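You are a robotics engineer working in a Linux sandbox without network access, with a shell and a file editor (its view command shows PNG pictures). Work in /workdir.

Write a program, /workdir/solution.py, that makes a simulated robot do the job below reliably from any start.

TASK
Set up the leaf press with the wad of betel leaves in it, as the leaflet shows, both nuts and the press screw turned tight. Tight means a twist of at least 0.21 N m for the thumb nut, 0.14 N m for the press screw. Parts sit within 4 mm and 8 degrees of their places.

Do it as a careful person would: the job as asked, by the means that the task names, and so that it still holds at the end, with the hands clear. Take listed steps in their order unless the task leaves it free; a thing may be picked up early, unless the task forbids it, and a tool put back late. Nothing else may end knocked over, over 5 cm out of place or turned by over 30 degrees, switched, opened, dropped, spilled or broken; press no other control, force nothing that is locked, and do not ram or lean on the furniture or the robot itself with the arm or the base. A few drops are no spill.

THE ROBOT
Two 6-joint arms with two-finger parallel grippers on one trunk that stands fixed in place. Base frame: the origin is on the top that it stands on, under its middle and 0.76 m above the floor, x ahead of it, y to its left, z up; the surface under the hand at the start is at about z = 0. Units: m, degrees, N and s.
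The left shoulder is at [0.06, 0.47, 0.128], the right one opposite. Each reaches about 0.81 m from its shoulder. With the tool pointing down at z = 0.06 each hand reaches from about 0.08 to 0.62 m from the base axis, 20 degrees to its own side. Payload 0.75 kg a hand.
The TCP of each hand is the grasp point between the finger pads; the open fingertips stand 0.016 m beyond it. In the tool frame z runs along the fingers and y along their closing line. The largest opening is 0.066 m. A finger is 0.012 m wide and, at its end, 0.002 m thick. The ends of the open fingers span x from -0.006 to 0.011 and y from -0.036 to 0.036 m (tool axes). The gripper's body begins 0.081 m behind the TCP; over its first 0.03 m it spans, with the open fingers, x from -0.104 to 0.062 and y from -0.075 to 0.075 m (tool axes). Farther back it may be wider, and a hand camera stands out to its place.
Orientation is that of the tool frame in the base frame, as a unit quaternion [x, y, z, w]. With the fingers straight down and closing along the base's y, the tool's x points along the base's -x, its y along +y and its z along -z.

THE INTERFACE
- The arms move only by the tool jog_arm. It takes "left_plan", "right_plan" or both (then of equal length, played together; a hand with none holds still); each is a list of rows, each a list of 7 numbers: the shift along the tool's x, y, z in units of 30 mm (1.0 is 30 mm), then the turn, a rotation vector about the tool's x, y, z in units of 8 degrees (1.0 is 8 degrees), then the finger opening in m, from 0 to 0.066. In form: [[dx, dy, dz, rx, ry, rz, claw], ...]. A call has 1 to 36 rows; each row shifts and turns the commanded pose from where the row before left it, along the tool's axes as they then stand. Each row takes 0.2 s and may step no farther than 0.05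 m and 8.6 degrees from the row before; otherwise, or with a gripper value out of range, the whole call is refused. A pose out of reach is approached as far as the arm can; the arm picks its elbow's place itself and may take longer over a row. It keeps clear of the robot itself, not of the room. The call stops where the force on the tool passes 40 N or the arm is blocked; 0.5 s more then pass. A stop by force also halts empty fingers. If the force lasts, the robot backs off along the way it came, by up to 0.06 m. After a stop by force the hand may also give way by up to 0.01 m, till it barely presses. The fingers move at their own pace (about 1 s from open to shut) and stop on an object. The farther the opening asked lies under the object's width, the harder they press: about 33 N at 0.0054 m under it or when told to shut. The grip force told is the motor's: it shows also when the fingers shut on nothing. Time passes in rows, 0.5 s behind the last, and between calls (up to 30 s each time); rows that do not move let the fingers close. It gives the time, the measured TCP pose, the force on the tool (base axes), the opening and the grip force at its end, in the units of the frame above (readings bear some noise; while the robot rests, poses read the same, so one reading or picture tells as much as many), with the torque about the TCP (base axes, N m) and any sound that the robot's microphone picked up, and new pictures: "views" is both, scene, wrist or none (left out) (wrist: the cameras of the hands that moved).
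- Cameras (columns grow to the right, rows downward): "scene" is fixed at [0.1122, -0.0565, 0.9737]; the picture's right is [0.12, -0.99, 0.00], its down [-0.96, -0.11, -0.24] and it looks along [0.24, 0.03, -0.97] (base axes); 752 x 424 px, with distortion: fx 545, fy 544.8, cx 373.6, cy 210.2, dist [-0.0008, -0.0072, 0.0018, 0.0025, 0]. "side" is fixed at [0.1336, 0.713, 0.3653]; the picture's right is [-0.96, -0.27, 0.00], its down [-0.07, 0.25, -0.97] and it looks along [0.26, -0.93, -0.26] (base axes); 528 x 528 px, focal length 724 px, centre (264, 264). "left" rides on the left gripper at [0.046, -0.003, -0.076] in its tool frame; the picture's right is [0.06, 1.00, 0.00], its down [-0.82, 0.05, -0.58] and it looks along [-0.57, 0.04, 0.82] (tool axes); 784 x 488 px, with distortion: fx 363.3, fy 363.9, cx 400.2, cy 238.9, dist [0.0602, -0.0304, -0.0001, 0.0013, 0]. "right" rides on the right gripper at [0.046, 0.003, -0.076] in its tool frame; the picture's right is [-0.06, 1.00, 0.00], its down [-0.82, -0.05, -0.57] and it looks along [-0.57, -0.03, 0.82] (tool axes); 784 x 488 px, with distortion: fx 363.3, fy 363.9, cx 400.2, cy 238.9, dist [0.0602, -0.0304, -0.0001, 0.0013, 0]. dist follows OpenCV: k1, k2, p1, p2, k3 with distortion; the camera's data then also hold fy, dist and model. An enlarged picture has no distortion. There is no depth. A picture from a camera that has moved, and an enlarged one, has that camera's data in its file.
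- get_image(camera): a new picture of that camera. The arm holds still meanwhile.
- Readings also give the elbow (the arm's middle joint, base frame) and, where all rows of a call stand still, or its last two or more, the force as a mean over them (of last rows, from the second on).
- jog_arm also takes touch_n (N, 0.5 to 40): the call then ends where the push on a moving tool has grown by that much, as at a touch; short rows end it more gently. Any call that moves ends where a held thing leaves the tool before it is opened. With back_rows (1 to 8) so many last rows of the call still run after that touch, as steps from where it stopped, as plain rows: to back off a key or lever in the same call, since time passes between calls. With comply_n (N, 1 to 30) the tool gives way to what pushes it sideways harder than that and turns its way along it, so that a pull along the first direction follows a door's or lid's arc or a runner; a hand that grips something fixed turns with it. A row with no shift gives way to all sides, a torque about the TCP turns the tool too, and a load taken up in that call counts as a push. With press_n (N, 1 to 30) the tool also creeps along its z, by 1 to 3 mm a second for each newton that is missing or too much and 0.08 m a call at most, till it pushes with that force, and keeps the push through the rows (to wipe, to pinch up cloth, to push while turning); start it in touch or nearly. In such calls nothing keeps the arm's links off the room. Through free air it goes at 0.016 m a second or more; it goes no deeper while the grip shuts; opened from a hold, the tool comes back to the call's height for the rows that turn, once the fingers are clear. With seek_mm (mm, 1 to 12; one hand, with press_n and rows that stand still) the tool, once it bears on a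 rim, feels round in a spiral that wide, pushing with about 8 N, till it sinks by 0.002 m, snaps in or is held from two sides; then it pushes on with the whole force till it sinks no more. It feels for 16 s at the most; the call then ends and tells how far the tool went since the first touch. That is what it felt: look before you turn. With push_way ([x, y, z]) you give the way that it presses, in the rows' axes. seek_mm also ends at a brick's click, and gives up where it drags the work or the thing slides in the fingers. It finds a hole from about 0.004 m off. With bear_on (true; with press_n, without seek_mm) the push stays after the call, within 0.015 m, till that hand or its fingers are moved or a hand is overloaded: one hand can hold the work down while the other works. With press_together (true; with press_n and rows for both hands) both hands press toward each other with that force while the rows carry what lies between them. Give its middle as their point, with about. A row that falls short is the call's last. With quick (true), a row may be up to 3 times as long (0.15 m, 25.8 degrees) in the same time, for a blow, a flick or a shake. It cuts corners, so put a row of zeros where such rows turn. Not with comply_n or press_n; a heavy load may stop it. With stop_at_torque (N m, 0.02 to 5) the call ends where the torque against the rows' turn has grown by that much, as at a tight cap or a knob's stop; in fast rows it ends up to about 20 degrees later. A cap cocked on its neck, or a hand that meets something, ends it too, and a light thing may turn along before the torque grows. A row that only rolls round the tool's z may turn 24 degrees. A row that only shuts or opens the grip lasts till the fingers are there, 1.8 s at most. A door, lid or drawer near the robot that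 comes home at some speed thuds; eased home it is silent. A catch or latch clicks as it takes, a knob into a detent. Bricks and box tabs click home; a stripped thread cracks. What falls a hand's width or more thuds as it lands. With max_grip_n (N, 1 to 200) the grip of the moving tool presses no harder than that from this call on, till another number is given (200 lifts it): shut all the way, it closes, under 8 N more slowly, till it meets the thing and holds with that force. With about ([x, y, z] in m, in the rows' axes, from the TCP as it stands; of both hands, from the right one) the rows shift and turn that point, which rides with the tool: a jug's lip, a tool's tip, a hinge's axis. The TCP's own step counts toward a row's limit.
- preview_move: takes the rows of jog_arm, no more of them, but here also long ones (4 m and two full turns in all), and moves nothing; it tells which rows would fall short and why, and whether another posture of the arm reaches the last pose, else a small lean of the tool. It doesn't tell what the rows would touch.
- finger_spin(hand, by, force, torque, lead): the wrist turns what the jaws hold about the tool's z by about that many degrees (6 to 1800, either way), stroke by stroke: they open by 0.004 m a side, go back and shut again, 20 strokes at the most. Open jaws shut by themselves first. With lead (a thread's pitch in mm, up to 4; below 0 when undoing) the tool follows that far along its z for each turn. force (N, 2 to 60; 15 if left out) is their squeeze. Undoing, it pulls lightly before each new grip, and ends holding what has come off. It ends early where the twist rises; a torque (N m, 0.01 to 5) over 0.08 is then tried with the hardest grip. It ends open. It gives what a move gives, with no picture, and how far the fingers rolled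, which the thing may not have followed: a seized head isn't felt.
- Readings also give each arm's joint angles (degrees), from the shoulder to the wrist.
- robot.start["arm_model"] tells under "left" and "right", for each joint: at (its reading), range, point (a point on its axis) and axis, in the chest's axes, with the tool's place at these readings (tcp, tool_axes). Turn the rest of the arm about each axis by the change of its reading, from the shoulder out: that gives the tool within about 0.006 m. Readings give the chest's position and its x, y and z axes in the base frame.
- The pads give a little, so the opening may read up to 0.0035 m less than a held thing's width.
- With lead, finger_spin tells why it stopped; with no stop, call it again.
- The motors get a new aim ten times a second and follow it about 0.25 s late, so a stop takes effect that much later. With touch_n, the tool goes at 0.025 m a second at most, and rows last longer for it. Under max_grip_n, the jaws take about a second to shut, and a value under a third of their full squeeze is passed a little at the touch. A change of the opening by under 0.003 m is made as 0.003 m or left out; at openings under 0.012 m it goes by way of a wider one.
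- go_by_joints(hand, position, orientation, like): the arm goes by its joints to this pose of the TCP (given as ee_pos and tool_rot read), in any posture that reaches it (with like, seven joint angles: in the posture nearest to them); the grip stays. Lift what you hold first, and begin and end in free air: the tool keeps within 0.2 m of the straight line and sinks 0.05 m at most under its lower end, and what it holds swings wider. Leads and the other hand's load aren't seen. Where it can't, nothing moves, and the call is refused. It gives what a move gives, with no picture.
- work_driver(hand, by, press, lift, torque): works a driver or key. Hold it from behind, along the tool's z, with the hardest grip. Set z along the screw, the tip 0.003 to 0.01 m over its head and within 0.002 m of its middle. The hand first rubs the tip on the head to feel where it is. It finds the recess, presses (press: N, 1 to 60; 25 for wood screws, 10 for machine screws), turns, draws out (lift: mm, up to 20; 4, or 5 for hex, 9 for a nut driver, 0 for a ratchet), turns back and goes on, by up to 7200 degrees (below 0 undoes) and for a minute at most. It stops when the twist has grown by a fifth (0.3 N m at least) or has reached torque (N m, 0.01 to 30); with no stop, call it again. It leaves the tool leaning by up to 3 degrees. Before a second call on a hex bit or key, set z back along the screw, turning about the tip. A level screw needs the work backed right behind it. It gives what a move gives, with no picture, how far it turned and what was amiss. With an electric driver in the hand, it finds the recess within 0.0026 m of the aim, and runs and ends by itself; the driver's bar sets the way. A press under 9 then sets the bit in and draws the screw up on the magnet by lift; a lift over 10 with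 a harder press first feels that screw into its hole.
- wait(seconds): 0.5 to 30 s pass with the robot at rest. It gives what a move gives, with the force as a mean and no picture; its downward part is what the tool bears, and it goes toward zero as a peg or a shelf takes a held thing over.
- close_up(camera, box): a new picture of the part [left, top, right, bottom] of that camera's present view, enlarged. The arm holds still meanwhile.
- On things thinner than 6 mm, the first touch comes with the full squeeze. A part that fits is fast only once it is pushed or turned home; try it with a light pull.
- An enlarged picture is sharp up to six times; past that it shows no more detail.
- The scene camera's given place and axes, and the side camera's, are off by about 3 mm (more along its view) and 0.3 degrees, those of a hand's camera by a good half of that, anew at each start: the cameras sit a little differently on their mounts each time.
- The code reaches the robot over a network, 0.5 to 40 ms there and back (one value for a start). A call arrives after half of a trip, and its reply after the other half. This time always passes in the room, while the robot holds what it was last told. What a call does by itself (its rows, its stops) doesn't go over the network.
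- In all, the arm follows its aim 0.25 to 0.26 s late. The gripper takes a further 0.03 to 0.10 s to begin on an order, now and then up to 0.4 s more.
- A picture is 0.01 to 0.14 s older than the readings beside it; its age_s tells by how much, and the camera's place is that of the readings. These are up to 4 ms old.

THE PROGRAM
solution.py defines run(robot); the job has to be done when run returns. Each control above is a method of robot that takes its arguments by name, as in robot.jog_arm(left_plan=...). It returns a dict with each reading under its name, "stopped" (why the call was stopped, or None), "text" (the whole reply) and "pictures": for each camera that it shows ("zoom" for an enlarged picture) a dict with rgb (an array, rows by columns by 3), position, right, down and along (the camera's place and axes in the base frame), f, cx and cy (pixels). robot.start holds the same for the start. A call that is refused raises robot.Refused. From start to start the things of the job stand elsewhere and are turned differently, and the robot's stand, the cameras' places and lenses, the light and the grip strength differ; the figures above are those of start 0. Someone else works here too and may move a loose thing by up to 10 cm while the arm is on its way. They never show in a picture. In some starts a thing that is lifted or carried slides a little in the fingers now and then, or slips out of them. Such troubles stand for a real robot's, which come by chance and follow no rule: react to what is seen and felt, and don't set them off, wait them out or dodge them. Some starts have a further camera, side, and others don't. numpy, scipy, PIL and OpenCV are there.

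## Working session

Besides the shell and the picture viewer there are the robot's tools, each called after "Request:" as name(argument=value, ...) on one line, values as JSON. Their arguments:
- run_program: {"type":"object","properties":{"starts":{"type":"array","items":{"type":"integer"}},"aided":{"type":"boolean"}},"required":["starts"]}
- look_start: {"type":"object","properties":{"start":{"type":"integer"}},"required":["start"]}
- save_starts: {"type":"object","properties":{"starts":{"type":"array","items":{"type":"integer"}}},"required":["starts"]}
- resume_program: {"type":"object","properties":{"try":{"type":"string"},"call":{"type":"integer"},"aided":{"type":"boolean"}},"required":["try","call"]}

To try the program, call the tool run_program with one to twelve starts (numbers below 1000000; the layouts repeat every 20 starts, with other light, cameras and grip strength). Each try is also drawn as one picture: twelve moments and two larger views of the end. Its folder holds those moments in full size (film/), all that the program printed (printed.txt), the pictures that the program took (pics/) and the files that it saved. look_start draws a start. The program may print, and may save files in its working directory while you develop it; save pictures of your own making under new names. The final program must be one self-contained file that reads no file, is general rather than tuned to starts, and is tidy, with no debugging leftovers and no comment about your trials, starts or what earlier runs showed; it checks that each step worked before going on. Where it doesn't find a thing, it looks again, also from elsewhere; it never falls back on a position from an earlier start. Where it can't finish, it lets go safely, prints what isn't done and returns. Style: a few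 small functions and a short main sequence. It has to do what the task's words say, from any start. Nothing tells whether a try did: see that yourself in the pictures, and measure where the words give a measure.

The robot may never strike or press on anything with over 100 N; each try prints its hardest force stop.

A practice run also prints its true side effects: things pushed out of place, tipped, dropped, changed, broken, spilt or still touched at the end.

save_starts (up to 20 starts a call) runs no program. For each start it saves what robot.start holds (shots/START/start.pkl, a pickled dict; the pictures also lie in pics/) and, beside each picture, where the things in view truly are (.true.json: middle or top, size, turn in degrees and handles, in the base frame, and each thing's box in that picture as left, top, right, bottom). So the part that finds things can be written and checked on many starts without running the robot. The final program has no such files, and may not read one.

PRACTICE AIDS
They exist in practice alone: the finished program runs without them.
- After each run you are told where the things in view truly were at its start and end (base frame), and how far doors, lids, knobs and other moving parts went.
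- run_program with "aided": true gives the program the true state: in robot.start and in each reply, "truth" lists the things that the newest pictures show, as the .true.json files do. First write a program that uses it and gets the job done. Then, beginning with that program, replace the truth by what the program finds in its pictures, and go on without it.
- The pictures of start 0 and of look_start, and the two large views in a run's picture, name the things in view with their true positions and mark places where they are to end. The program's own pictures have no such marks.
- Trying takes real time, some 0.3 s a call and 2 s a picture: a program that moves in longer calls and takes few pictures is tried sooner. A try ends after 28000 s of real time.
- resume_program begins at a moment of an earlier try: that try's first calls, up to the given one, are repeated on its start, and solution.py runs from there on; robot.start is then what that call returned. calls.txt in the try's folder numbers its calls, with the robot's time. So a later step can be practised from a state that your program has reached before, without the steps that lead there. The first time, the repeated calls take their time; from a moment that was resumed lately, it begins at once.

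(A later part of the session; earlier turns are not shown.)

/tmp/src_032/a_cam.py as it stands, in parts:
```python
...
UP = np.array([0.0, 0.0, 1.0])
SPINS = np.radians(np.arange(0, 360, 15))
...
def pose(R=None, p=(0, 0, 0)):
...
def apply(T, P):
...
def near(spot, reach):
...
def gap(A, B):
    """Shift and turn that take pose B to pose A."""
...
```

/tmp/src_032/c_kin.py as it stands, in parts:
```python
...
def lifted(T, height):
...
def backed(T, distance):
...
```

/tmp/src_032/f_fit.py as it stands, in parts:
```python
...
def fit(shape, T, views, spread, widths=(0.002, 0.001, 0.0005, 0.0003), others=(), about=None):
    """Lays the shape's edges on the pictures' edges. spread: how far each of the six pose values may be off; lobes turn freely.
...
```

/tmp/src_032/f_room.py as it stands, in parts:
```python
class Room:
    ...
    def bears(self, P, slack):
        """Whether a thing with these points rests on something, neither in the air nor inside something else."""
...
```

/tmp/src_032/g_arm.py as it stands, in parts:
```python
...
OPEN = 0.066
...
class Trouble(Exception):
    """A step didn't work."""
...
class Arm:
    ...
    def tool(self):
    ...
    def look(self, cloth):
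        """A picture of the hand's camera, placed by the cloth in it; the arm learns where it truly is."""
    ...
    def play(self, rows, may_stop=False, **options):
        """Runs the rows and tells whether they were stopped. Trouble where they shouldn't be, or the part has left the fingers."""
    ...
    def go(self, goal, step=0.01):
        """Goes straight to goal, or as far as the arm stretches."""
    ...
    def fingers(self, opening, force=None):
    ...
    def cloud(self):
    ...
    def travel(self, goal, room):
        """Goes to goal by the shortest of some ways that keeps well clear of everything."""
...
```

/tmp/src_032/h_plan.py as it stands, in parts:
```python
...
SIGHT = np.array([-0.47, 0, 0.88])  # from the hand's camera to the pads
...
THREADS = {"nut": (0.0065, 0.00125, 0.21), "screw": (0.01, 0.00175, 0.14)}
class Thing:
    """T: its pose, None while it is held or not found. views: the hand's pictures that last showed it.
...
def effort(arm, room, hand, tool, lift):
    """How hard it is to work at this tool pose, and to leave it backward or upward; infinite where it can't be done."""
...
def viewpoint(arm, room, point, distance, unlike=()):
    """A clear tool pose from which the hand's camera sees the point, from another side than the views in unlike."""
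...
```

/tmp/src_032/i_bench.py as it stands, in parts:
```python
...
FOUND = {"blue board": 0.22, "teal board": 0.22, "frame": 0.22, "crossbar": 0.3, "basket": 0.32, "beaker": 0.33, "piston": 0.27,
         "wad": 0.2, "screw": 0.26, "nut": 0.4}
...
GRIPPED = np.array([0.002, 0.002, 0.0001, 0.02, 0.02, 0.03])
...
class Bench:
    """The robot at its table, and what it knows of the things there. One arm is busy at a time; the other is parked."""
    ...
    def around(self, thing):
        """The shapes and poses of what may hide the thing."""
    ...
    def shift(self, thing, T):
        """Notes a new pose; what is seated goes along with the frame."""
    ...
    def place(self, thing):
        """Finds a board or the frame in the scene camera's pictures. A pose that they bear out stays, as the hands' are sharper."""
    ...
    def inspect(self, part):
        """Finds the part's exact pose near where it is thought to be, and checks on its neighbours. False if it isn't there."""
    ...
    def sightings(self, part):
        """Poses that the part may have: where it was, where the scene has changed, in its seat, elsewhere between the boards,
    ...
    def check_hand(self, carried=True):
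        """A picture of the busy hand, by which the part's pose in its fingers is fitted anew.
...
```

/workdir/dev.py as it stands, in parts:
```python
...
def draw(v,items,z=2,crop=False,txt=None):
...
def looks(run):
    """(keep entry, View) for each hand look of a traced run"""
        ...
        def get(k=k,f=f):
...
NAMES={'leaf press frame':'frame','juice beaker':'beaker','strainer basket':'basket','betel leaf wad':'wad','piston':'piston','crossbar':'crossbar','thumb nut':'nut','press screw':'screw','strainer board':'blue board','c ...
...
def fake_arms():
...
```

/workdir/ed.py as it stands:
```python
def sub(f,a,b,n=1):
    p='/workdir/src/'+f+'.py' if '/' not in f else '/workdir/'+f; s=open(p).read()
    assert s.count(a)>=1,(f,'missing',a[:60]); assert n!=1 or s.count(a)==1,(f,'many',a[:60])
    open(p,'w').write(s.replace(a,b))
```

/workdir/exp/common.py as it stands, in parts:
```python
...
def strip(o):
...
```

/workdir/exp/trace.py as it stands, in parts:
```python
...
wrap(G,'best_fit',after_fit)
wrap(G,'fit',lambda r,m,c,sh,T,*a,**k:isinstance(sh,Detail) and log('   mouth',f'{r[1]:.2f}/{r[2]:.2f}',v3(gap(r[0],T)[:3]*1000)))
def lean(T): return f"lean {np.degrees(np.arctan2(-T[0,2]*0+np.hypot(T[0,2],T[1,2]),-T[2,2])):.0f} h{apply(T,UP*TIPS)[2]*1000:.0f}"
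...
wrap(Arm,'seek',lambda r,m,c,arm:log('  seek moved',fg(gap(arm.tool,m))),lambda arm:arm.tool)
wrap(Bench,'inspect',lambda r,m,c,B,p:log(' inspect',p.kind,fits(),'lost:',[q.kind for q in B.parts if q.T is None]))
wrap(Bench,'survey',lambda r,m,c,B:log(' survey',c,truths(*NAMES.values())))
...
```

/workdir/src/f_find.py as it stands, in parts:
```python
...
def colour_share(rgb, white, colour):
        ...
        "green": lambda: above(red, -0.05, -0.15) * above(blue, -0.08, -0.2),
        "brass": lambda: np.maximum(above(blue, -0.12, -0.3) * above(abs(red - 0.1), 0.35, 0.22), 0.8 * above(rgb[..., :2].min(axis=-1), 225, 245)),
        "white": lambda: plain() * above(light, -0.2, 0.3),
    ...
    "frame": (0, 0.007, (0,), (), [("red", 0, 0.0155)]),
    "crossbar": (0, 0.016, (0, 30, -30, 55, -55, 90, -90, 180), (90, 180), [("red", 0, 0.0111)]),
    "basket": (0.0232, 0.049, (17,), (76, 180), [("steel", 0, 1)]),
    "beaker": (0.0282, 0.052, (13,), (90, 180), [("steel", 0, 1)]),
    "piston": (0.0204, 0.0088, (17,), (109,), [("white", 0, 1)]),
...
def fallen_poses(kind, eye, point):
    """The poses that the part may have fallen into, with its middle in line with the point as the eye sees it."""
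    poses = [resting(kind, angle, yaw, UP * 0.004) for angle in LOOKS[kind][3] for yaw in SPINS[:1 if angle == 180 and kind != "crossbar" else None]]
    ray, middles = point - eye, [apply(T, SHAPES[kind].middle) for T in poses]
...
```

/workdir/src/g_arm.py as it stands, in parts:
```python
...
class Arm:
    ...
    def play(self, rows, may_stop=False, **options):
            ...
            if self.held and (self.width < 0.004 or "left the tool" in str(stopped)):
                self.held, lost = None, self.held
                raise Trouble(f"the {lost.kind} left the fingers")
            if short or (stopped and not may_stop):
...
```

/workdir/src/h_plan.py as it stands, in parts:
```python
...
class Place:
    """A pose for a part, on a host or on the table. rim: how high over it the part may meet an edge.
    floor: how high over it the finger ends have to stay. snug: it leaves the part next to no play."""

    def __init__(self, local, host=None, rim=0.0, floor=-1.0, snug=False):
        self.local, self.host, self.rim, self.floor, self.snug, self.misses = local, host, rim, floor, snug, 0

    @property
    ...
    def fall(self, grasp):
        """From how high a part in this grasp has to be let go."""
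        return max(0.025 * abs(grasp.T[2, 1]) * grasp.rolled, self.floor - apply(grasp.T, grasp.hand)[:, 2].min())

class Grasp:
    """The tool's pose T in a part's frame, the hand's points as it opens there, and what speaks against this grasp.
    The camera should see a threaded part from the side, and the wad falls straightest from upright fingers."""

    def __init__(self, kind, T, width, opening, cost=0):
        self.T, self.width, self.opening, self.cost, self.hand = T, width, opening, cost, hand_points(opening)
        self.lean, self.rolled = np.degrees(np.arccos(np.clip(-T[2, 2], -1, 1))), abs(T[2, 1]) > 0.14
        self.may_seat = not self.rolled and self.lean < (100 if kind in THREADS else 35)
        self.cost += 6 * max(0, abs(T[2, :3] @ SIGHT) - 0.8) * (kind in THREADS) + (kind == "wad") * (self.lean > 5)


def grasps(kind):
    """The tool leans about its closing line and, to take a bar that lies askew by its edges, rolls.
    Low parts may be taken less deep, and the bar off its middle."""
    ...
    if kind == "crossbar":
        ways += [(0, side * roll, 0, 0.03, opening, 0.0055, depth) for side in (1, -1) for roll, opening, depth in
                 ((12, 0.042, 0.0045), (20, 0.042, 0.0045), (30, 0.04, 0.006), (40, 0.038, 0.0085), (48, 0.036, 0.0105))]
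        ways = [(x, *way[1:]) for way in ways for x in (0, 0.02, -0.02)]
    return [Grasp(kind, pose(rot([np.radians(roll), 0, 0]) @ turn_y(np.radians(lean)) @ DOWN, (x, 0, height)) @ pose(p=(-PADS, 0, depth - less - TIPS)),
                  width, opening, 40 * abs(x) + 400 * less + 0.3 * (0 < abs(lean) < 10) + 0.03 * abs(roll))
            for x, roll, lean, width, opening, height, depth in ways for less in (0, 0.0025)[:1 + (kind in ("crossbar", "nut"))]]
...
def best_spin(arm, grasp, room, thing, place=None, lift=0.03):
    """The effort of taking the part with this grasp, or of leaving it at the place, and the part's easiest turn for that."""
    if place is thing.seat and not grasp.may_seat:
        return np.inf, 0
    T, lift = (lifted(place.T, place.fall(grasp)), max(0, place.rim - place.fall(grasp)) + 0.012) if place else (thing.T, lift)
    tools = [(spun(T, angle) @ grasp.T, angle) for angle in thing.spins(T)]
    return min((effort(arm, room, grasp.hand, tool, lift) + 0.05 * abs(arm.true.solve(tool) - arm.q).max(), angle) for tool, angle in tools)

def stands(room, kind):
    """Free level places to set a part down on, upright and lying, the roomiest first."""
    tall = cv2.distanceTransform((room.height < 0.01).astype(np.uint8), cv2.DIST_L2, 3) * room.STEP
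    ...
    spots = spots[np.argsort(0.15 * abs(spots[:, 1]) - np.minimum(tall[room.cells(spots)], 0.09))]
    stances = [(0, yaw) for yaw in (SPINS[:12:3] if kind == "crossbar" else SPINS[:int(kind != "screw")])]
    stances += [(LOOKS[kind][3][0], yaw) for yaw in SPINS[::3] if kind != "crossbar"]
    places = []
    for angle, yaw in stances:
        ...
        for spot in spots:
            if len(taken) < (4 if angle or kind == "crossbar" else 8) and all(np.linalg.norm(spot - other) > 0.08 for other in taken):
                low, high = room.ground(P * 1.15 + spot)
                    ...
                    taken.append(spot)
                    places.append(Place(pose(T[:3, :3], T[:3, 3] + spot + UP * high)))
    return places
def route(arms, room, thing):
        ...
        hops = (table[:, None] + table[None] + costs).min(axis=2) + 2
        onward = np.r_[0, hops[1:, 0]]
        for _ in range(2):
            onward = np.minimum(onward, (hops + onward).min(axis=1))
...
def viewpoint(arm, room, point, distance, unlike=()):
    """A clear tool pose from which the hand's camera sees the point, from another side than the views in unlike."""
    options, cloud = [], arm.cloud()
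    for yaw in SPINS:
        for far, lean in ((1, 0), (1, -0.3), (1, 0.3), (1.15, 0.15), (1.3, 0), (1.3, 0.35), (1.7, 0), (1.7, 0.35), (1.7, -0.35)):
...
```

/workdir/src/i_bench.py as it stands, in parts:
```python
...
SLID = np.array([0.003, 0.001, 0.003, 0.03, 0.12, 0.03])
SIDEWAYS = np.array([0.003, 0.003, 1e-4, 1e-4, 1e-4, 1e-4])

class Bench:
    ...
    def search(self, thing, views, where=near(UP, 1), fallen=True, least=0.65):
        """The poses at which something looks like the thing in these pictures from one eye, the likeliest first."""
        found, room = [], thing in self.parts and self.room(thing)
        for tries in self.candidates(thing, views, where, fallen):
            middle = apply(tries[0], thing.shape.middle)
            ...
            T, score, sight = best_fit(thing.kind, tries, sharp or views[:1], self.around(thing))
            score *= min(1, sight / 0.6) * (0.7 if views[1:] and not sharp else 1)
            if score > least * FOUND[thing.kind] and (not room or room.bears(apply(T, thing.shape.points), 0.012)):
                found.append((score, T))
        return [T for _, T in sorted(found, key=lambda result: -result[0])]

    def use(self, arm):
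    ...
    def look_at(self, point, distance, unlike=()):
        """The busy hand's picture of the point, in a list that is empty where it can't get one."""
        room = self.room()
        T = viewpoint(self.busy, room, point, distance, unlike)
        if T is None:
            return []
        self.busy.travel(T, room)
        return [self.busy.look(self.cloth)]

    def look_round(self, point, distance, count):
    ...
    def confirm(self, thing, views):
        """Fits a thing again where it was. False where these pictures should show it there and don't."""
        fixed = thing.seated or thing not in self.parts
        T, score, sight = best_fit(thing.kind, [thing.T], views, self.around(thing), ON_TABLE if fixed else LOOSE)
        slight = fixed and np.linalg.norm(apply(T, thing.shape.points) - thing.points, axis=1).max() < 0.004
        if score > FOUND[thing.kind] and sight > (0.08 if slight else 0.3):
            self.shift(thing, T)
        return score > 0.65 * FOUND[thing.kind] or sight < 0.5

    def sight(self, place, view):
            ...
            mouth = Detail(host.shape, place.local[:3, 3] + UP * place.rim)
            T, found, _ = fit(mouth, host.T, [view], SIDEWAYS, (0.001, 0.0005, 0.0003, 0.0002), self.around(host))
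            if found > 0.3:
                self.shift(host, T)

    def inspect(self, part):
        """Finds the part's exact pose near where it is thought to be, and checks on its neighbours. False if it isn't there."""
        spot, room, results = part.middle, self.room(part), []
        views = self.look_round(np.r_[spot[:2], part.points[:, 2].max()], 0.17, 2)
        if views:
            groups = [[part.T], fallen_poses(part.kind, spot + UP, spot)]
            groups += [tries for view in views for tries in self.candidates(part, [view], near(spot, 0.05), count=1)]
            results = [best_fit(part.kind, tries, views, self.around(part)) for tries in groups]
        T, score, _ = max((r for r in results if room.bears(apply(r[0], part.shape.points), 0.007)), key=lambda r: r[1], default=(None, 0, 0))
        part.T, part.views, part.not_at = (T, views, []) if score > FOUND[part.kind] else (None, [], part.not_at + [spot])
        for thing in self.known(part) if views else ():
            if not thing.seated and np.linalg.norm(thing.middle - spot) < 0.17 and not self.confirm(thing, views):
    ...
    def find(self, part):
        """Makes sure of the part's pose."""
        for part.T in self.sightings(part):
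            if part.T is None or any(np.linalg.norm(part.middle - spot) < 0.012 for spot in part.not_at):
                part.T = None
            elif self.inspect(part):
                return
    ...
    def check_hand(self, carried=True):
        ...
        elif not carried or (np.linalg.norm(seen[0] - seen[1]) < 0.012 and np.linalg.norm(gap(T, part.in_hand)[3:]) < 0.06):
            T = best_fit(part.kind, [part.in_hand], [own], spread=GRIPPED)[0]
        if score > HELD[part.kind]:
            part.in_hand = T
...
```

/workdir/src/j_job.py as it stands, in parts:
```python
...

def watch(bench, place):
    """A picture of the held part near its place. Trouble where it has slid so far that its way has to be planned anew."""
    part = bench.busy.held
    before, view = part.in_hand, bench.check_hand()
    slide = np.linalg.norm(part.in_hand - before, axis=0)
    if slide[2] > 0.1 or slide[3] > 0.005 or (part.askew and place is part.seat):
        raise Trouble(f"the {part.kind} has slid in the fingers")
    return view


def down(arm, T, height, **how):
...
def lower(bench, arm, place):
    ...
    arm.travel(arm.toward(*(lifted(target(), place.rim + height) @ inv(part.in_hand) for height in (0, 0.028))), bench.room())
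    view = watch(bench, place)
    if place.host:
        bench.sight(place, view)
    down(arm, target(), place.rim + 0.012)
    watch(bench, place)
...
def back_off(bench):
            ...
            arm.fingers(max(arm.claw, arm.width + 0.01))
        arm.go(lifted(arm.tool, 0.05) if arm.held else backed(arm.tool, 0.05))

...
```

```bash
cd /workdir && cat > /tmp/e.py <<'EOF'
from ed import sub
# colours and stances
sub('f_find','above(blue, -0.12, -0.3) * above(abs(red - 0.1), 0.35, 0.22)','above(blue, -0.28, -0.42) * above(abs(red), 0.55, 0.35)')
sub('f_find','(0, 30, -30, 55, -55, 90, -90, 180), (90, 180), [("red", 0, 0.0111)]),','(0, 30, -30, 55, -55, 90, -90), (90,), [("red", 0, 0.0111)]),')
sub('f_find','(13,), (90, 180), [("steel"','(13,), (90,), [("steel"')
sub('f_find','SPINS[:1 if angle == 180 and kind != "crossbar" else None]','SPINS[:1 if angle == 180 else None]')
# grasps
sub('h_plan','''    """A pose for a part, on a host or on the table. rim: how high over it the part may meet an edge.
    floor: how high over it the finger ends have to stay. snug: it leaves the part next to no play."""

    def __init__(self, local, host=None, rim=0.0, floor=-1.0, snug=False):
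        self.local, self.host, self.rim, self.floor, self.snug, self.misses = local, host, rim, floor, snug, 0
''','''    """A pose for a part, on a host or on the table. rim: how high over it the part may meet an edge.
    floor: how high over it the finger ends have to stay. snug: it leaves the part next to no play. tipped: the part falls flat from it."""

    def __init__(self, local, host=None, rim=0.0, floor=-1.0, snug=False, tipped=False):
        self.local, self.host, self.rim, self.floor, self.snug, self.tipped, self.misses = local, host, rim, floor, snug, tipped, 0
''')
sub('h_plan','''max(0.025 * abs(grasp.T[2, 1]) * grasp.rolled, self.floor''','''max(0, self.floor''')
sub('h_plan','''    """The tool's pose T in a part's frame, the hand's points as it opens there, and what speaks against this grasp.
    The camera should see a threaded part from the side, and the wad falls straightest from upright fingers."""
''','''    """The tool's pose T in a part's frame, the hand's points as it opens there, and what speaks against this grasp and against seating with it.
    The camera should look at a thread aslant from above, and the wad falls straightest from upright fingers."""
''')
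sub('h_plan','''        self.lean, self.rolled = np.degrees(np.arccos(np.clip(-T[2, 2], -1, 1))), abs(T[2, 1]) > 0.14
        self.may_seat = not self.rolled and self.lean < (100 if kind in THREADS else 35)
        self.cost += 6 * max(0, abs(T[2, :3] @ SIGHT) - 0.8) * (kind in THREADS) + (kind == "wad") * (self.lean > 5)
''','''        self.lean, steep = np.degrees(np.arccos(np.clip(-T[2, 2], -1, 1))), -T[2, :3] @ SIGHT
        self.seating = max(0, 25 * (steep - 0.87), 12 * (0.4 - steep)) if kind in THREADS else float(kind == "wad" and self.lean > 5)
        if abs(T[2, 1]) > 0.14 or self.lean > (100 if kind in THREADS else 35):
            self.seating = np.inf
''')
sub('h_plan','''to take a bar that lies askew by its edges, rolls.''','''to take a bar that lies askew by its edges or its faces, rolls.''')
sub('h_plan','''        ways += [(0, side * roll, 0, 0.03, opening, 0.0055, depth) for side in (1, -1) for roll, opening, depth in
                 ((12, 0.042, 0.0045), (20, 0.042, 0.0045), (30, 0.04, 0.006), (40, 0.038, 0.0085), (48, 0.036, 0.0105))]
        ways = [(x, *way[1:]) for way in ways for x in (0, 0.02, -0.02)]
''','''        ways += [(0, roll, 0, 0.03, 0.042, 0.0055, 0.0045) for roll in (12, -12, 20, -20)]
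        ways = [(x, *way[1:]) for way in ways for x in (0, 0.02, -0.02)]
        ways += [(x, roll, 0, 0.011, 0.022, 0.0055, -0.005) for roll in (82, -82, 90, -90) for x in (0.023, -0.023)]
''')
sub('h_plan','''0.3 * (0 < abs(lean) < 10) + 0.03 * abs(roll))''','''0.3 * (0 < abs(lean) < 10) + 0.03 * min(abs(roll), 90 - abs(roll)))''')
sub('h_plan','''    if place is thing.seat and not grasp.may_seat:
        return np.inf, 0
''','''    extra = grasp.seating if place is thing.seat else 0
    if extra == np.inf:
        return extra, 0
''')
sub('h_plan','''    return min((effort(arm, room, grasp.hand, tool, lift) + 0.05''','''    return min((extra + effort(arm, room, grasp.hand, tool, lift) + 0.05''')
sub('h_plan','''    """Free level places to set a part down on, upright and lying, the roomiest first."""''','''    """Free level places to set a part down on, upright and lying, or the bar flat and tipped, the roomiest first."""''')
sub('h_plan','''    stances = [(0, yaw) for yaw in (SPINS[:12:3] if kind == "crossbar" else SPINS[:int(kind != "screw")])]
    stances += [(LOOKS[kind][3][0], yaw) for yaw in SPINS[::3] if kind != "crossbar"]
''','''    bar = kind == "crossbar"
    stances = [(0, yaw) for yaw in (SPINS[:12:3] if bar else SPINS[:int(kind != "screw")])]
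    stances += [(angle, yaw) for yaw in SPINS[::3] for angle in ((30, 50) if bar else LOOKS[kind][3][:1])]
''')
sub('h_plan','''(4 if angle or kind == "crossbar" else 8)''','''(3 if angle or bar else 8)''')
sub('h_plan','''T[:3, 3] + spot + UP * high)))''','''T[:3, 3] + spot + UP * high), tipped=bar and angle > 0))''')
sub('h_plan','''        onward = np.r_[0, hops[1:, 0]]
''','''        onward = np.where([place.tipped for place in places], 8, np.r_[0, hops[1:, 0]])
''')
# bench
sub('i_bench','''SIDEWAYS = ''','''FAST = np.array([0.0004, 0.0004, 1e-4, 1e-4, 1e-4, 0.003])
SIDEWAYS = ''')
sub('i_bench','''        found, room = [], thing in self.parts and self.room(thing)
''','''        found = []
''')
sub('i_bench','''            score *= min(1, sight / 0.6) * (0.7 if views[1:] and not sharp else 1)
            if score > least * FOUND[thing.kind] and (not room or room.bears(apply(T, thing.shape.points), 0.012)):
                found.append((score, T))
        return [T for _, T in sorted(found, key=lambda result: -result[0])]
''','''            found.append((T, score * min(1, sight / 0.6) * (0.7 if views[1:] and not sharp else 1)))
        return self.likely(thing, found, least, 0.012)

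    def likely(self, thing, fits, least, slack):
        """Of these poses and scores, the poses that fit well enough and that the thing can rest in; the best first, and upright counts."""
        room, steepest = self.room(thing), max(LOOKS[thing.kind][3], default=0) + 25
        fits = sorted(fits, key=lambda result: -result[1] * (1.15 if result[0][2, 2] > 0.5 else 1))
        return [T for T, score, *_ in fits if score > least * FOUND[thing.kind] and np.degrees(np.arccos(np.clip(T[2, 2], -1, 1))) < steepest
                and room.bears(apply(T, thing.shape.points), slack)]
''')
sub('i_bench','''        room = self.room()
        T = viewpoint(self.busy, room, point, distance, unlike)
        if T is None:
            return []
        self.busy.travel(T, room)
        return [self.busy.look(self.cloth)]
''','''        arm, room = self.busy, self.room()
        T = viewpoint(arm, room, point, distance, unlike)
        if T is None:
            return []
        arm.travel(T, room)
        if not arm.held and arm.claw < OPEN:
            arm.fingers(OPEN)
        return [arm.look(self.cloth)]
''')
sub('h_plan','''    options, cloud = [], arm.cloud()
''','''    options, cloud = [], arm.cloud() if arm.held else hand_points(OPEN)
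''')
sub('i_bench','''        """Fits a thing again where it was. False where these pictures should show it there and don't."""
        fixed = thing.seated or thing not in self.parts
        T, score, sight = best_fit(thing.kind, [thing.T], views, self.around(thing), ON_TABLE if fixed else LOOSE)
        slight = fixed and np.linalg.norm(apply(T, thing.shape.points) - thing.points, axis=1).max() < 0.004
        if score > FOUND[thing.kind] and sight > (0.08 if slight else 0.3):
            self.shift(thing, T)
''','''        """Fits a thing again where it was; what stands fast stays close to that, unless another pose fits clearly better.
        False where these pictures should show it there and don't."""
        fixed, others = thing.seated or thing not in self.parts, self.around(thing)
        T, score, sight = best_fit(thing.kind, [thing.T], views, others, ON_TABLE if fixed else LOOSE)
        kept = refit(thing.kind, thing.T, views, FAST, (0.0008, 0.0005, 0.0004), others)
        if fixed and score < 1.3 * kept[1]:
            T, score, sight = kept
        if score > FOUND[thing.kind] and sight > (0.1 if T is kept[0] else 0.3):
            self.shift(thing, T)
''')
sub('i_bench','''            T, found, _ = fit(mouth, host.T, [view], SIDEWAYS, (0.001, 0.0005, 0.0003, 0.0002), self.around(host))
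            if found > 0.3:
                self.shift(host, T)
''','''            fits = [fit(mouth, pose(p=(x, y, 0)) @ host.T, [view], SIDEWAYS, (0.001, 0.0005, 0.0003, 0.0002), self.around(host), host.T)
                    for x in (0, 0.002, -0.002) for y in (0, 0.002, -0.002)]
            T, found, sight = max(fits, key=lambda result: result[1] - 30 * np.linalg.norm(gap(result[0], host.T)))
            if found > 0.4 and sight > 0.6:
                self.shift(host, T)
''')
sub('i_bench','''    def inspect(self, part):
        """Finds the part's exact pose near where it is thought to be, and checks on its neighbours. False if it isn't there."""
        spot, room, results = part.middle, self.room(part), []
''','''    def inspect(self, part, least):
        """Finds the part's exact pose near where it is thought to be, and checks on its neighbours. False if it isn't there."""
        spot, results = part.middle, []
''')
sub('i_bench','''near(spot, 0.05), count=1)]''','''near(spot, 0.07), count=1)]''')
sub('i_bench','''        T, score, _ = max((r for r in results if room.bears(apply(r[0], part.shape.points), 0.007)), key=lambda r: r[1], default=(None, 0, 0))
        part.T, part.views, part.not_at = (T, views, []) if score > FOUND[part.kind] else (None, [], part.not_at + [spot])
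''','''        found = self.likely(part, results, least, 0.007)
        part.T, part.views, part.not_at = (found[0], views, []) if found else (None, [], part.not_at + [spot])
''')
sub('i_bench','''        for part.T in self.sightings(part):''','''        for count, part.T in enumerate(self.sightings(part)):''')
sub('i_bench','''self.inspect(part):''','''self.inspect(part, least=1 if count else 0.8):''')
sub('i_bench','''            T = best_fit(part.kind, [part.in_hand], [own], spread=GRIPPED)[0]
''','''            kept, kept_score, _ = best_fit(part.kind, [part.in_hand], [own], spread=GRIPPED)
            T = kept if kept_score > 0.8 * score else T
''')
sub('g_arm','''                self.held, lost = None, self.held
''','''                self.held, lost, T = None, self.held, self.tool @ self.held.in_hand
                lost.T = lifted(T, 0.004 - apply(T, lost.shape.points)[:, 2].min())
''')
sub('j_job','''    before, view = part.in_hand, bench.check_hand()
''','''    before, view = part.in_hand, bench.check_hand()
''')
sub('j_job','''        raise Trouble(f"the {part.kind} has slid in the fingers")
    return view
''','''        raise Trouble(f"the {part.kind} has slid in the fingers")
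    if place.host:
        bench.sight(place, view)
''')
sub('j_job','''"""A picture of the held part near its place. Trouble''','''"""Fits the held part and its place in one picture. Trouble''')
sub('j_job','''    view = watch(bench, place)
    if place.host:
        bench.sight(place, view)
''','''    watch(bench, place)
''')
sub('j_job','''        arm.go(lifted(arm.tool, 0.05) if arm.held else backed(arm.tool, 0.05))''','''        if arm.tool[2, 3] < 0.23:
            arm.go(lifted(arm.tool, 0.05) if arm.held else backed(arm.tool, 0.05))''')
sub('exp/trace.py',"wrap(Bench,'inspect',lambda r,m,c,B,p:","wrap(Bench,'inspect',lambda r,m,c,B,p,**k:")
sub('exp/trace.py',"wrap(G,'fit',lambda r,m,c,sh,T,*a,**k:isinstance(sh,Detail) and log('   mouth',f'{r[1]:.2f}/{r[2]:.2f}',v3(gap(r[0],T)[:3]*1000)))",
"MOUTH=[]\nwrap(G,'fit',lambda r,m,c,sh,T,*a,**k:isinstance(sh,Detail) and MOUTH.append(r[1:]))\nwrap(Bench,'sight',lambda r,m,c,B,pl,v:(log('   sight',fg(gap(pl.T,m)),'mouth %.2f/%.2f'%max(MOUTH) if MOUTH else ''),MOUTH.clear()),lambda B,pl,v:pl.T)")
EOF
./py /tmp/e.py; grep -n "rolled\|may_seat" src/*; cat t_begin.py
```

```text
from dev import *
import dev; L=[]; _bf=best_fit
def bf(*a,**k):
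    r=_bf(*a,**k); L.append((r[1]*min(1,r[2]/.6),r[0])); return r
dev.best_fit=bf
for run in sorted(r[5:] for p in sys.argv[1:] for r in glob.glob(f'runs/{p}*')):
    t0=time.time(); B=Bench.__new__(Bench); B.arms=fake_arms(); B.boards=[Thing("blue board"),Thing("teal board")]; B.frame=Thing('frame'); B.cloth=None
    B.parts=[Thing(k) for k in ("crossbar","basket","beaker","piston","wad","screw","nut","nut")]; B.scene=views_of(surveys(run)[0])
    ok=[B.place(t) for t in(*B.boards,B.frame)]; truth=truth0(int(run.split('start')[1]))
    out=[]
    for p in B.parts:
        L.clear(); p.T=next(iter(B.search(p,B.scene,B.room().between_boards,fallen=False)),None)
        good=[s for s,T in L if near_truth(T,p.kind,truth)<20]; bad=[s for s,T in L if not near_truth(T,p.kind,truth)<45]
        out.append(f"{p.kind[:3]} {'None' if p.T is None else np.round(near_truth(p.T,p.kind,truth))} {max(good,default=0):.2f}/{max(bad,default=0):.2f}")
    print(run,ok,' '.join(out),f'{time.time()-t0:.0f}s')
```

```bash
cd /workdir && cat > /tmp/e.py <<'EOF'
from ed import sub
sub('i_bench','''        room, steepest = self.room(thing), max(''','''        room, steepest = thing in self.parts and self.room(thing), max(''')
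sub('i_bench','''                and room.bears(apply(T, thing.shape.points), slack)]''','''                and (not room or room.bears(apply(T, thing.shape.points), slack))]''')
EOF
./py /tmp/e.py; cat > t_insp.py <<'EOF'
# replays the recorded inspections with the present code
from dev import *
import dev,re
for run in sys.argv[1:]:
    L={k['call']:(k,g) for k,g in looks(run)}; log=open(f'runs/{run}/log.txt').read().split('\n'); seen=[]
    for l in log:
        w=l.split()
        if len(w)>3 and w[1]=='look' and w[3]=='look_at': seen.append(int(w[0]))
        if len(w)>2 and w[1]=='inspect' and len(seen)>=2 and seen[-1]==int(w[0]) and seen[-2]==seen[-1]-2:
            kind=w[2]; (k1,g1),(k2,g2)=L[seen[-2]],L[seen[-1]]
            if os.environ.get('KIND',kind)!=kind: continue
            views=[g1(),g2()]
            B=Bench.__new__(Bench); B.arms=fake_arms(); B.cloth=None; things=[]
            for a,T in k2['things']: t=Thing(a); t.T=T; t.seated=T[2,3]>.015 and np.linalg.norm(T[:2,3]-k2['things'][2][1][:2,3])<.07; things.append(t)
            B.boards,B.frame,B.parts=things[:2],things[2],things[3:]; B.frame.seated=False
            ax=lambda t:sum(np.linalg.norm(np.cross(t.middle-v.eye,v.T[:3,2])) for v in views)
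            c=[t for t in B.parts if t.kind==kind]
            if not c: continue
            part=min(c,key=ax); part.seated=False; T0=part.T
            B.look_round=lambda *a:views; B.confirm=lambda *a:True
            R=[]; lk=B.likely
            def likely(p,fits,least,slack): R.extend(fits); return lk(p,fits,.01,slack)
            B.likely=likely; t0=time.time(); B.inspect(part,1)
            if part.T is None: print(run[-2:],w[0],kind,'none'); continue
            s=[r[1] for r in R if r[0] is part.T][0]; off=B.frame.T[:2,3]-[t for t in k1['truth']+k2['truth']+L[min(L)][0]['truth'] if t['name']=='leaf press frame'][0]['centre'][:2]
            tr=[t for t in k1['truth']+k2['truth'] if NAMES.get(t['name'])==kind]; m=part.middle-np.r_[off,0]
            t=min(tr,key=lambda t:np.linalg.norm(m-t['centre'])) if tr else None; d=np.linalg.norm(m-t['centre'])*1000 if t else 999
            tilt=np.degrees(np.arccos(part.T[2,2])); riv=max([r[1] for r in R if np.linalg.norm(apply(r[0],part.shape.middle)-part.middle)>.006 or r[0][:3,2]@part.T[:3,2]<.8],default=0)
            near0=min([np.linalg.norm(apply(T0,part.shape.middle)-np.r_[off,0]-t['centre']) for t in tr],default=1)*1000
            print(run[-2:],w[0],kind,'TRUE ' if d<7 and abs(tilt-t.get('tilt',0))<15 else 'FALSE',f"{s:.2f} rival {riv:.2f} d{d:.0f} t{tilt:.0f}/{t.get('tilt',0) if t else -1:.0f} guess off {near0:.0f} {time.time()-t0:.0f}s",flush=True)
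EOF
(./py t_insp.py 032_start49 032_start50 032_start51 032_start52 025_start20 025_start22 025_start37 023_start21 > /tmp/i1.txt & ./py t_insp.py 032_start54 032_start57 025_start26 025_start33 025_start36 023_start24 > /tmp/i2.txt; wait); cat > t_isum.py <<'EOF'
import sys,collections
D=collections.defaultdict(list)
for f in sys.argv[1:]:
    for l in open(f):
        w=l.split()
        if len(w)>5:
            D[w[2],w[3]].append(w[4])
            if w[3]=='FALSE' and float(w[-2])<75 or w[3]=='TRUE' and float(w[6])>.9*float(w[4]): print(l.strip())
for k in sorted(D): print(k,' '.join(s[2:] for s in sorted(D[k])))
EOF
./py t_isum.py /tmp/i1.txt /tmp/i2.txt
```

```text
Still running in the background as job /tmp/bash_jobs.1000/a21c04e7d987 (pid 11666).
```

```bash
cd /workdir && wc -l /tmp/i1.txt /tmp/i2.txt; tail -n 3 /tmp/i1.txt /tmp/i2.txt; ps aux | grep t_insp | head
```

```text
  110 /tmp/i1.txt
  135 /tmp/i2.txt
  245 total
==> /tmp/i1.txt <==
21 769 screw FALSE 0.14 rival 0.14 d374 t71/0 guess off 374 21s
21 773 screw FALSE 0.14 rival 0.14 d380 t64/0 guess off 374 21s
21 813 screw TRUE  0.30 rival 0.31 d1 t1/0 guess off 8 15s

==> /tmp/i2.txt <==
24 414 nut TRUE  0.75 rival 0.33 d1 t1/0 guess off 3 4s
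24 449 nut TRUE  0.65 rival 0.45 d1 t0/0 guess off 1 3s
24 542 nut TRUE  0.58 rival 0.33 d4 t2/0 guess off 4 3s
agent    11940  0.0  0.0   4320  2652 ?        S    14:03   0:00 grep t_insp
```

```bash
cd /workdir && sleep 45; cat /tmp/bash_jobs.1000/a21c04e7d987/stdout
```

```text
(no output)
```

```bash
cd /workdir && sleep 20; cat /tmp/bash_jobs.1000/a21c04e7d987/stdout; ls /tmp/bash_jobs.1000/a21c04e7d987/; tail -n 2 /tmp/i2.txt
```

```text
pid
stderr
stdout
waiter
24 611 screw FALSE 0.12 rival 0.12 d135 t177/0 guess off 167 19s
24 615 screw TRUE  0.36 rival 0.36 d1 t0/0 guess off 8 15s
```

```bash
cd /workdir && sleep 30; cat /tmp/bash_jobs.1000/a21c04e7d987/stdout | head -0; cat > t_isum.py <<'EOF'
import sys,collections
D=collections.defaultdict(list)
for f in sys.argv[1:]:
    for l in open(f):
        w=l.split()
        if len(w)>5:
            D[w[2],w[3]].append(w[4])
            if w[3]=='FALSE' and float(w[-2])<75 or w[3]=='TRUE' and float(w[6])>.9*float(w[4]): print(l.strip())
for k in sorted(D): print(k,' '.join(s[2:] for s in sorted(D[k])))
EOF
./py t_isum.py /tmp/i1.txt /tmp/i2.txt; grep -c none /tmp/i1.txt /tmp/i2.txt
```

```text
49 110 wad TRUE  0.24 rival 0.22 d2 t0/0 guess off 4 5s
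49 238 nut FALSE 0.53 rival 0.37 d45 t101/90 guess off 18 4s
49 250 nut TRUE  0.40 rival 0.44 d2 t89/90 guess off 3 4s
49 288 nut FALSE 0.17 rival 0.32 d98 t4/0 guess off 63 4s
49 296 nut FALSE 0.28 rival 0.28 d42 t81/90 guess off 54 4s
50 217 crossbar TRUE  0.65 rival 0.69 d1 t1/0 guess off 4 6s
50 224 crossbar TRUE  0.66 rival 0.69 d1 t1/0 guess off 4 6s
50 231 crossbar TRUE  0.65 rival 0.69 d1 t1/0 guess off 4 6s
50 238 crossbar TRUE  0.65 rival 0.67 d1 t1/0 guess off 4 6s
51 184 crossbar TRUE  0.57 rival 0.57 d1 t28/28 guess off 2 6s
51 191 crossbar TRUE  0.60 rival 0.62 d1 t27/28 guess off 5 6s
51 198 crossbar TRUE  0.61 rival 0.61 d1 t27/28 guess off 5 6s
51 205 crossbar TRUE  0.60 rival 0.62 d1 t28/28 guess off 5 6s
51 212 crossbar TRUE  0.60 rival 0.62 d1 t28/28 guess off 5 6s
37 147 wad TRUE  0.27 rival 0.30 d0 t0/0 guess off 0 5s
21 254 nut TRUE  0.61 rival 0.57 d1 t1/0 guess off 1 3s
21 631 screw TRUE  0.29 rival 0.29 d2 t1/0 guess off 8 15s
21 701 screw FALSE 0.14 rival 0.29 d7 t5/0 guess off 8 15s
21 760 screw TRUE  0.14 rival 0.32 d7 t3/0 guess off 8 15s
21 813 screw TRUE  0.30 rival 0.31 d1 t1/0 guess off 8 15s
54 202 crossbar TRUE  0.61 rival 0.60 d2 t0/0 guess off 5 6s
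54 610 screw TRUE  0.16 rival 0.15 d4 t82/90 guess off 29 18s
57 152 piston FALSE 0.19 rival 0.16 d99 t28/0 guess off 68 4s
57 225 crossbar TRUE  0.59 rival 0.54 d1 t90/90 guess off 5 5s
57 232 crossbar FALSE 0.44 rival 0.42 d14 t90/90 guess off 24 6s
57 244 crossbar TRUE  0.60 rival 0.56 d1 t89/90 guess off 4 6s
57 251 crossbar TRUE  0.52 rival 0.48 d1 t90/90 guess off 1 6s
57 258 crossbar TRUE  0.62 rival 0.58 d1 t90/90 guess off 2 6s
57 265 crossbar TRUE  0.55 rival 0.50 d1 t90/90 guess off 2 6s
26 104 wad FALSE 0.25 rival 0.23 d3 t0/23 guess off 2 5s
26 629 screw FALSE 0.23 rival 0.20 d46 t87/92 guess off 49 18s
33 873 nut FALSE 0.39 rival 0.49 d146 t55/35 guess off 6 3s
24 599 screw TRUE  0.40 rival 0.37 d1 t1/0 guess off 8 14s
24 615 screw TRUE  0.36 rival 0.36 d1 t0/0 guess off 8 15s
('basket', 'TRUE') 44 48 49 49 51 51 52 52 53 54 55 62
('beaker', 'FALSE') 10 10 15 16 16 16 16 17 17 18 18 19 19 20 20 20 20 21 21 21 22 22 22 23 24 24 26 27 29 32 33 37
('beaker', 'TRUE') 35 38 41 41 42 43 43 44 44 46 46 47 48 50 51 51
('crossbar', 'FALSE') 44
('crossbar', 'TRUE') 52 53 55 55 56 57 57 58 58 58 58 59 60 60 60 60 60 61 61 62 62 62 65 65 65 65 65 66 66
('nut', 'FALSE') 17 20 20 20 20 21 24 25 26 26 28 28 28 30 32 34 35 39 45 53
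('nut', 'TRUE') 36 40 41 41 44 45 45 45 45 47 51 51 52 53 53 54 54 55 55 55 57 58 59 59 61 61 61 61 62 63 65 65 67 67 67 68 68 68 69 70 70 72 72 73 73 74 74 75 75
('piston', 'FALSE') 19
('piston', 'TRUE') 36 38 45 51 52 52 54 55 55 56 57 59 59 60 60 66
('screw', 'FALSE') 07 09 09 09 10 11 11 11 12 12 13 14 14 14 14 14 14 15 15 16 16 16 16 16 16 18 18 19 19 23
('screw', 'TRUE') 14 16 29 29 30 31 31 34 35 36 36 36 38 39 39 39 40 40 43 43 43 43 44 44 44 44 44 45 46
('wad', 'FALSE') 25
('wad', 'TRUE') 24 25 27 27 28 33 34 34 35 36 37 38 39 42 42 44
/tmp/i1.txt:0
/tmp/i2.txt:0
```

```bash
cd /workdir && grep -h "beaker FALSE 0.[3]\|nut FALSE 0.[3-9]\|nut TRUE  0.[34]\|beaker TRUE  0.3" /tmp/i1.txt /tmp/i2.txt; cat >> t_insp.py <<'EOF'
            if os.environ.get('SHOW'):
                best=max(R,key=lambda r:r[1]); IMS+=[draw(v,[(part.shape,T)],z=3,crop=300,txt=f"{run[-2:]} {w[0]} {s_:.2f}") for T,s_ in ([(part.T,s)]+([best[:2]] if best[0] is not part.T else [])) for v in views]
if IMS: mont(IMS,6)
EOF
sed -i 's/^for run in sys.argv\[1:\]:/IMS=[]\nfor run in sys.argv[1:]:\n    run,*only=run.split(":")/; s/            if os.environ.get(.KIND.,kind)!=kind: continue/&\n            if only and w[0] not in only: continue/' t_insp.py
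```

```text
49 238 nut FALSE 0.53 rival 0.37 d45 t101/90 guess off 18 4s
49 250 nut TRUE  0.40 rival 0.44 d2 t89/90 guess off 3 4s
49 254 nut TRUE  0.45 rival 0.36 d4 t89/90 guess off 143 3s
49 262 nut TRUE  0.36 rival 0.30 d2 t90/90 guess off 49 4s
49 274 nut FALSE 0.30 rival 0.24 d176 t82/0 guess off 174 4s
49 342 nut TRUE  0.41 rival 0.36 d4 t89/90 guess off 7 4s
49 377 nut TRUE  0.44 rival 0.37 d4 t89/90 guess off 3 4s
52 15 beaker TRUE  0.35 rival 0.17 d2 t2/0 guess off 9 5s
21 15 beaker TRUE  0.38 rival 0.18 d1 t1/0 guess off 5 6s
21 362 nut TRUE  0.47 rival 0.25 d0 t42/42 guess off 1 4s
21 381 nut FALSE 0.34 rival 0.29 d198 t46/42 guess off 202 4s
21 464 nut TRUE  0.45 rival 0.31 d2 t4/0 guess off 1 3s
26 566 nut TRUE  0.45 rival 0.28 d2 t3/0 guess off 2 3s
26 578 nut FALSE 0.32 rival 0.33 d273 t105/0 guess off 229 4s
33 766 nut TRUE  0.41 rival 0.25 d2 t53/50 guess off 1 4s
33 778 nut FALSE 0.45 rival 0.34 d112 t90/50 guess off 94 4s
33 807 nut FALSE 0.35 rival 0.07 d562 t104/0 guess off 562 4s
33 831 nut TRUE  0.45 rival 0.31 d3 t51/50 guess off 6 4s
33 873 nut FALSE 0.39 rival 0.49 d146 t55/35 guess off 6 3s
36 224 beaker FALSE 0.37 rival 0.19 d327 t94/90 guess off 349 5s
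36 324 beaker FALSE 0.33 rival 0.25 d434 t101/90 guess off 433 4s
36 333 beaker FALSE 0.32 rival 0.24 d434 t101/90 guess off 434 4s
```

```bash
cd /workdir && SHOW=1 ./py t_insp.py 032_start49:238:250 025_start33:778:873 025_start36:224:324 032_start54:610 025_start26:629 032_start52:15
```

```text
49 238 nut FALSE 0.53 rival 0.37 d45 t101/90 guess off 18 4s
49 250 nut TRUE  0.40 rival 0.44 d2 t89/90 guess off 3 4s
33 778 nut FALSE 0.45 rival 0.34 d112 t90/50 guess off 94 4s
33 873 nut FALSE 0.39 rival 0.49 d146 t55/35 guess off 6 3s
36 224 beaker FALSE 0.37 rival 0.19 d327 t94/90 guess off 349 5s
36 324 beaker FALSE 0.33 rival 0.25 d434 t101/90 guess off 433 4s
54 610 screw TRUE  0.16 rival 0.15 d4 t82/90 guess off 29 17s
26 629 screw FALSE 0.23 rival 0.20 d46 t87/92 guess off 49 18s
52 15 beaker TRUE  0.35 rival 0.17 d2 t2/0 guess off 9 5s
```

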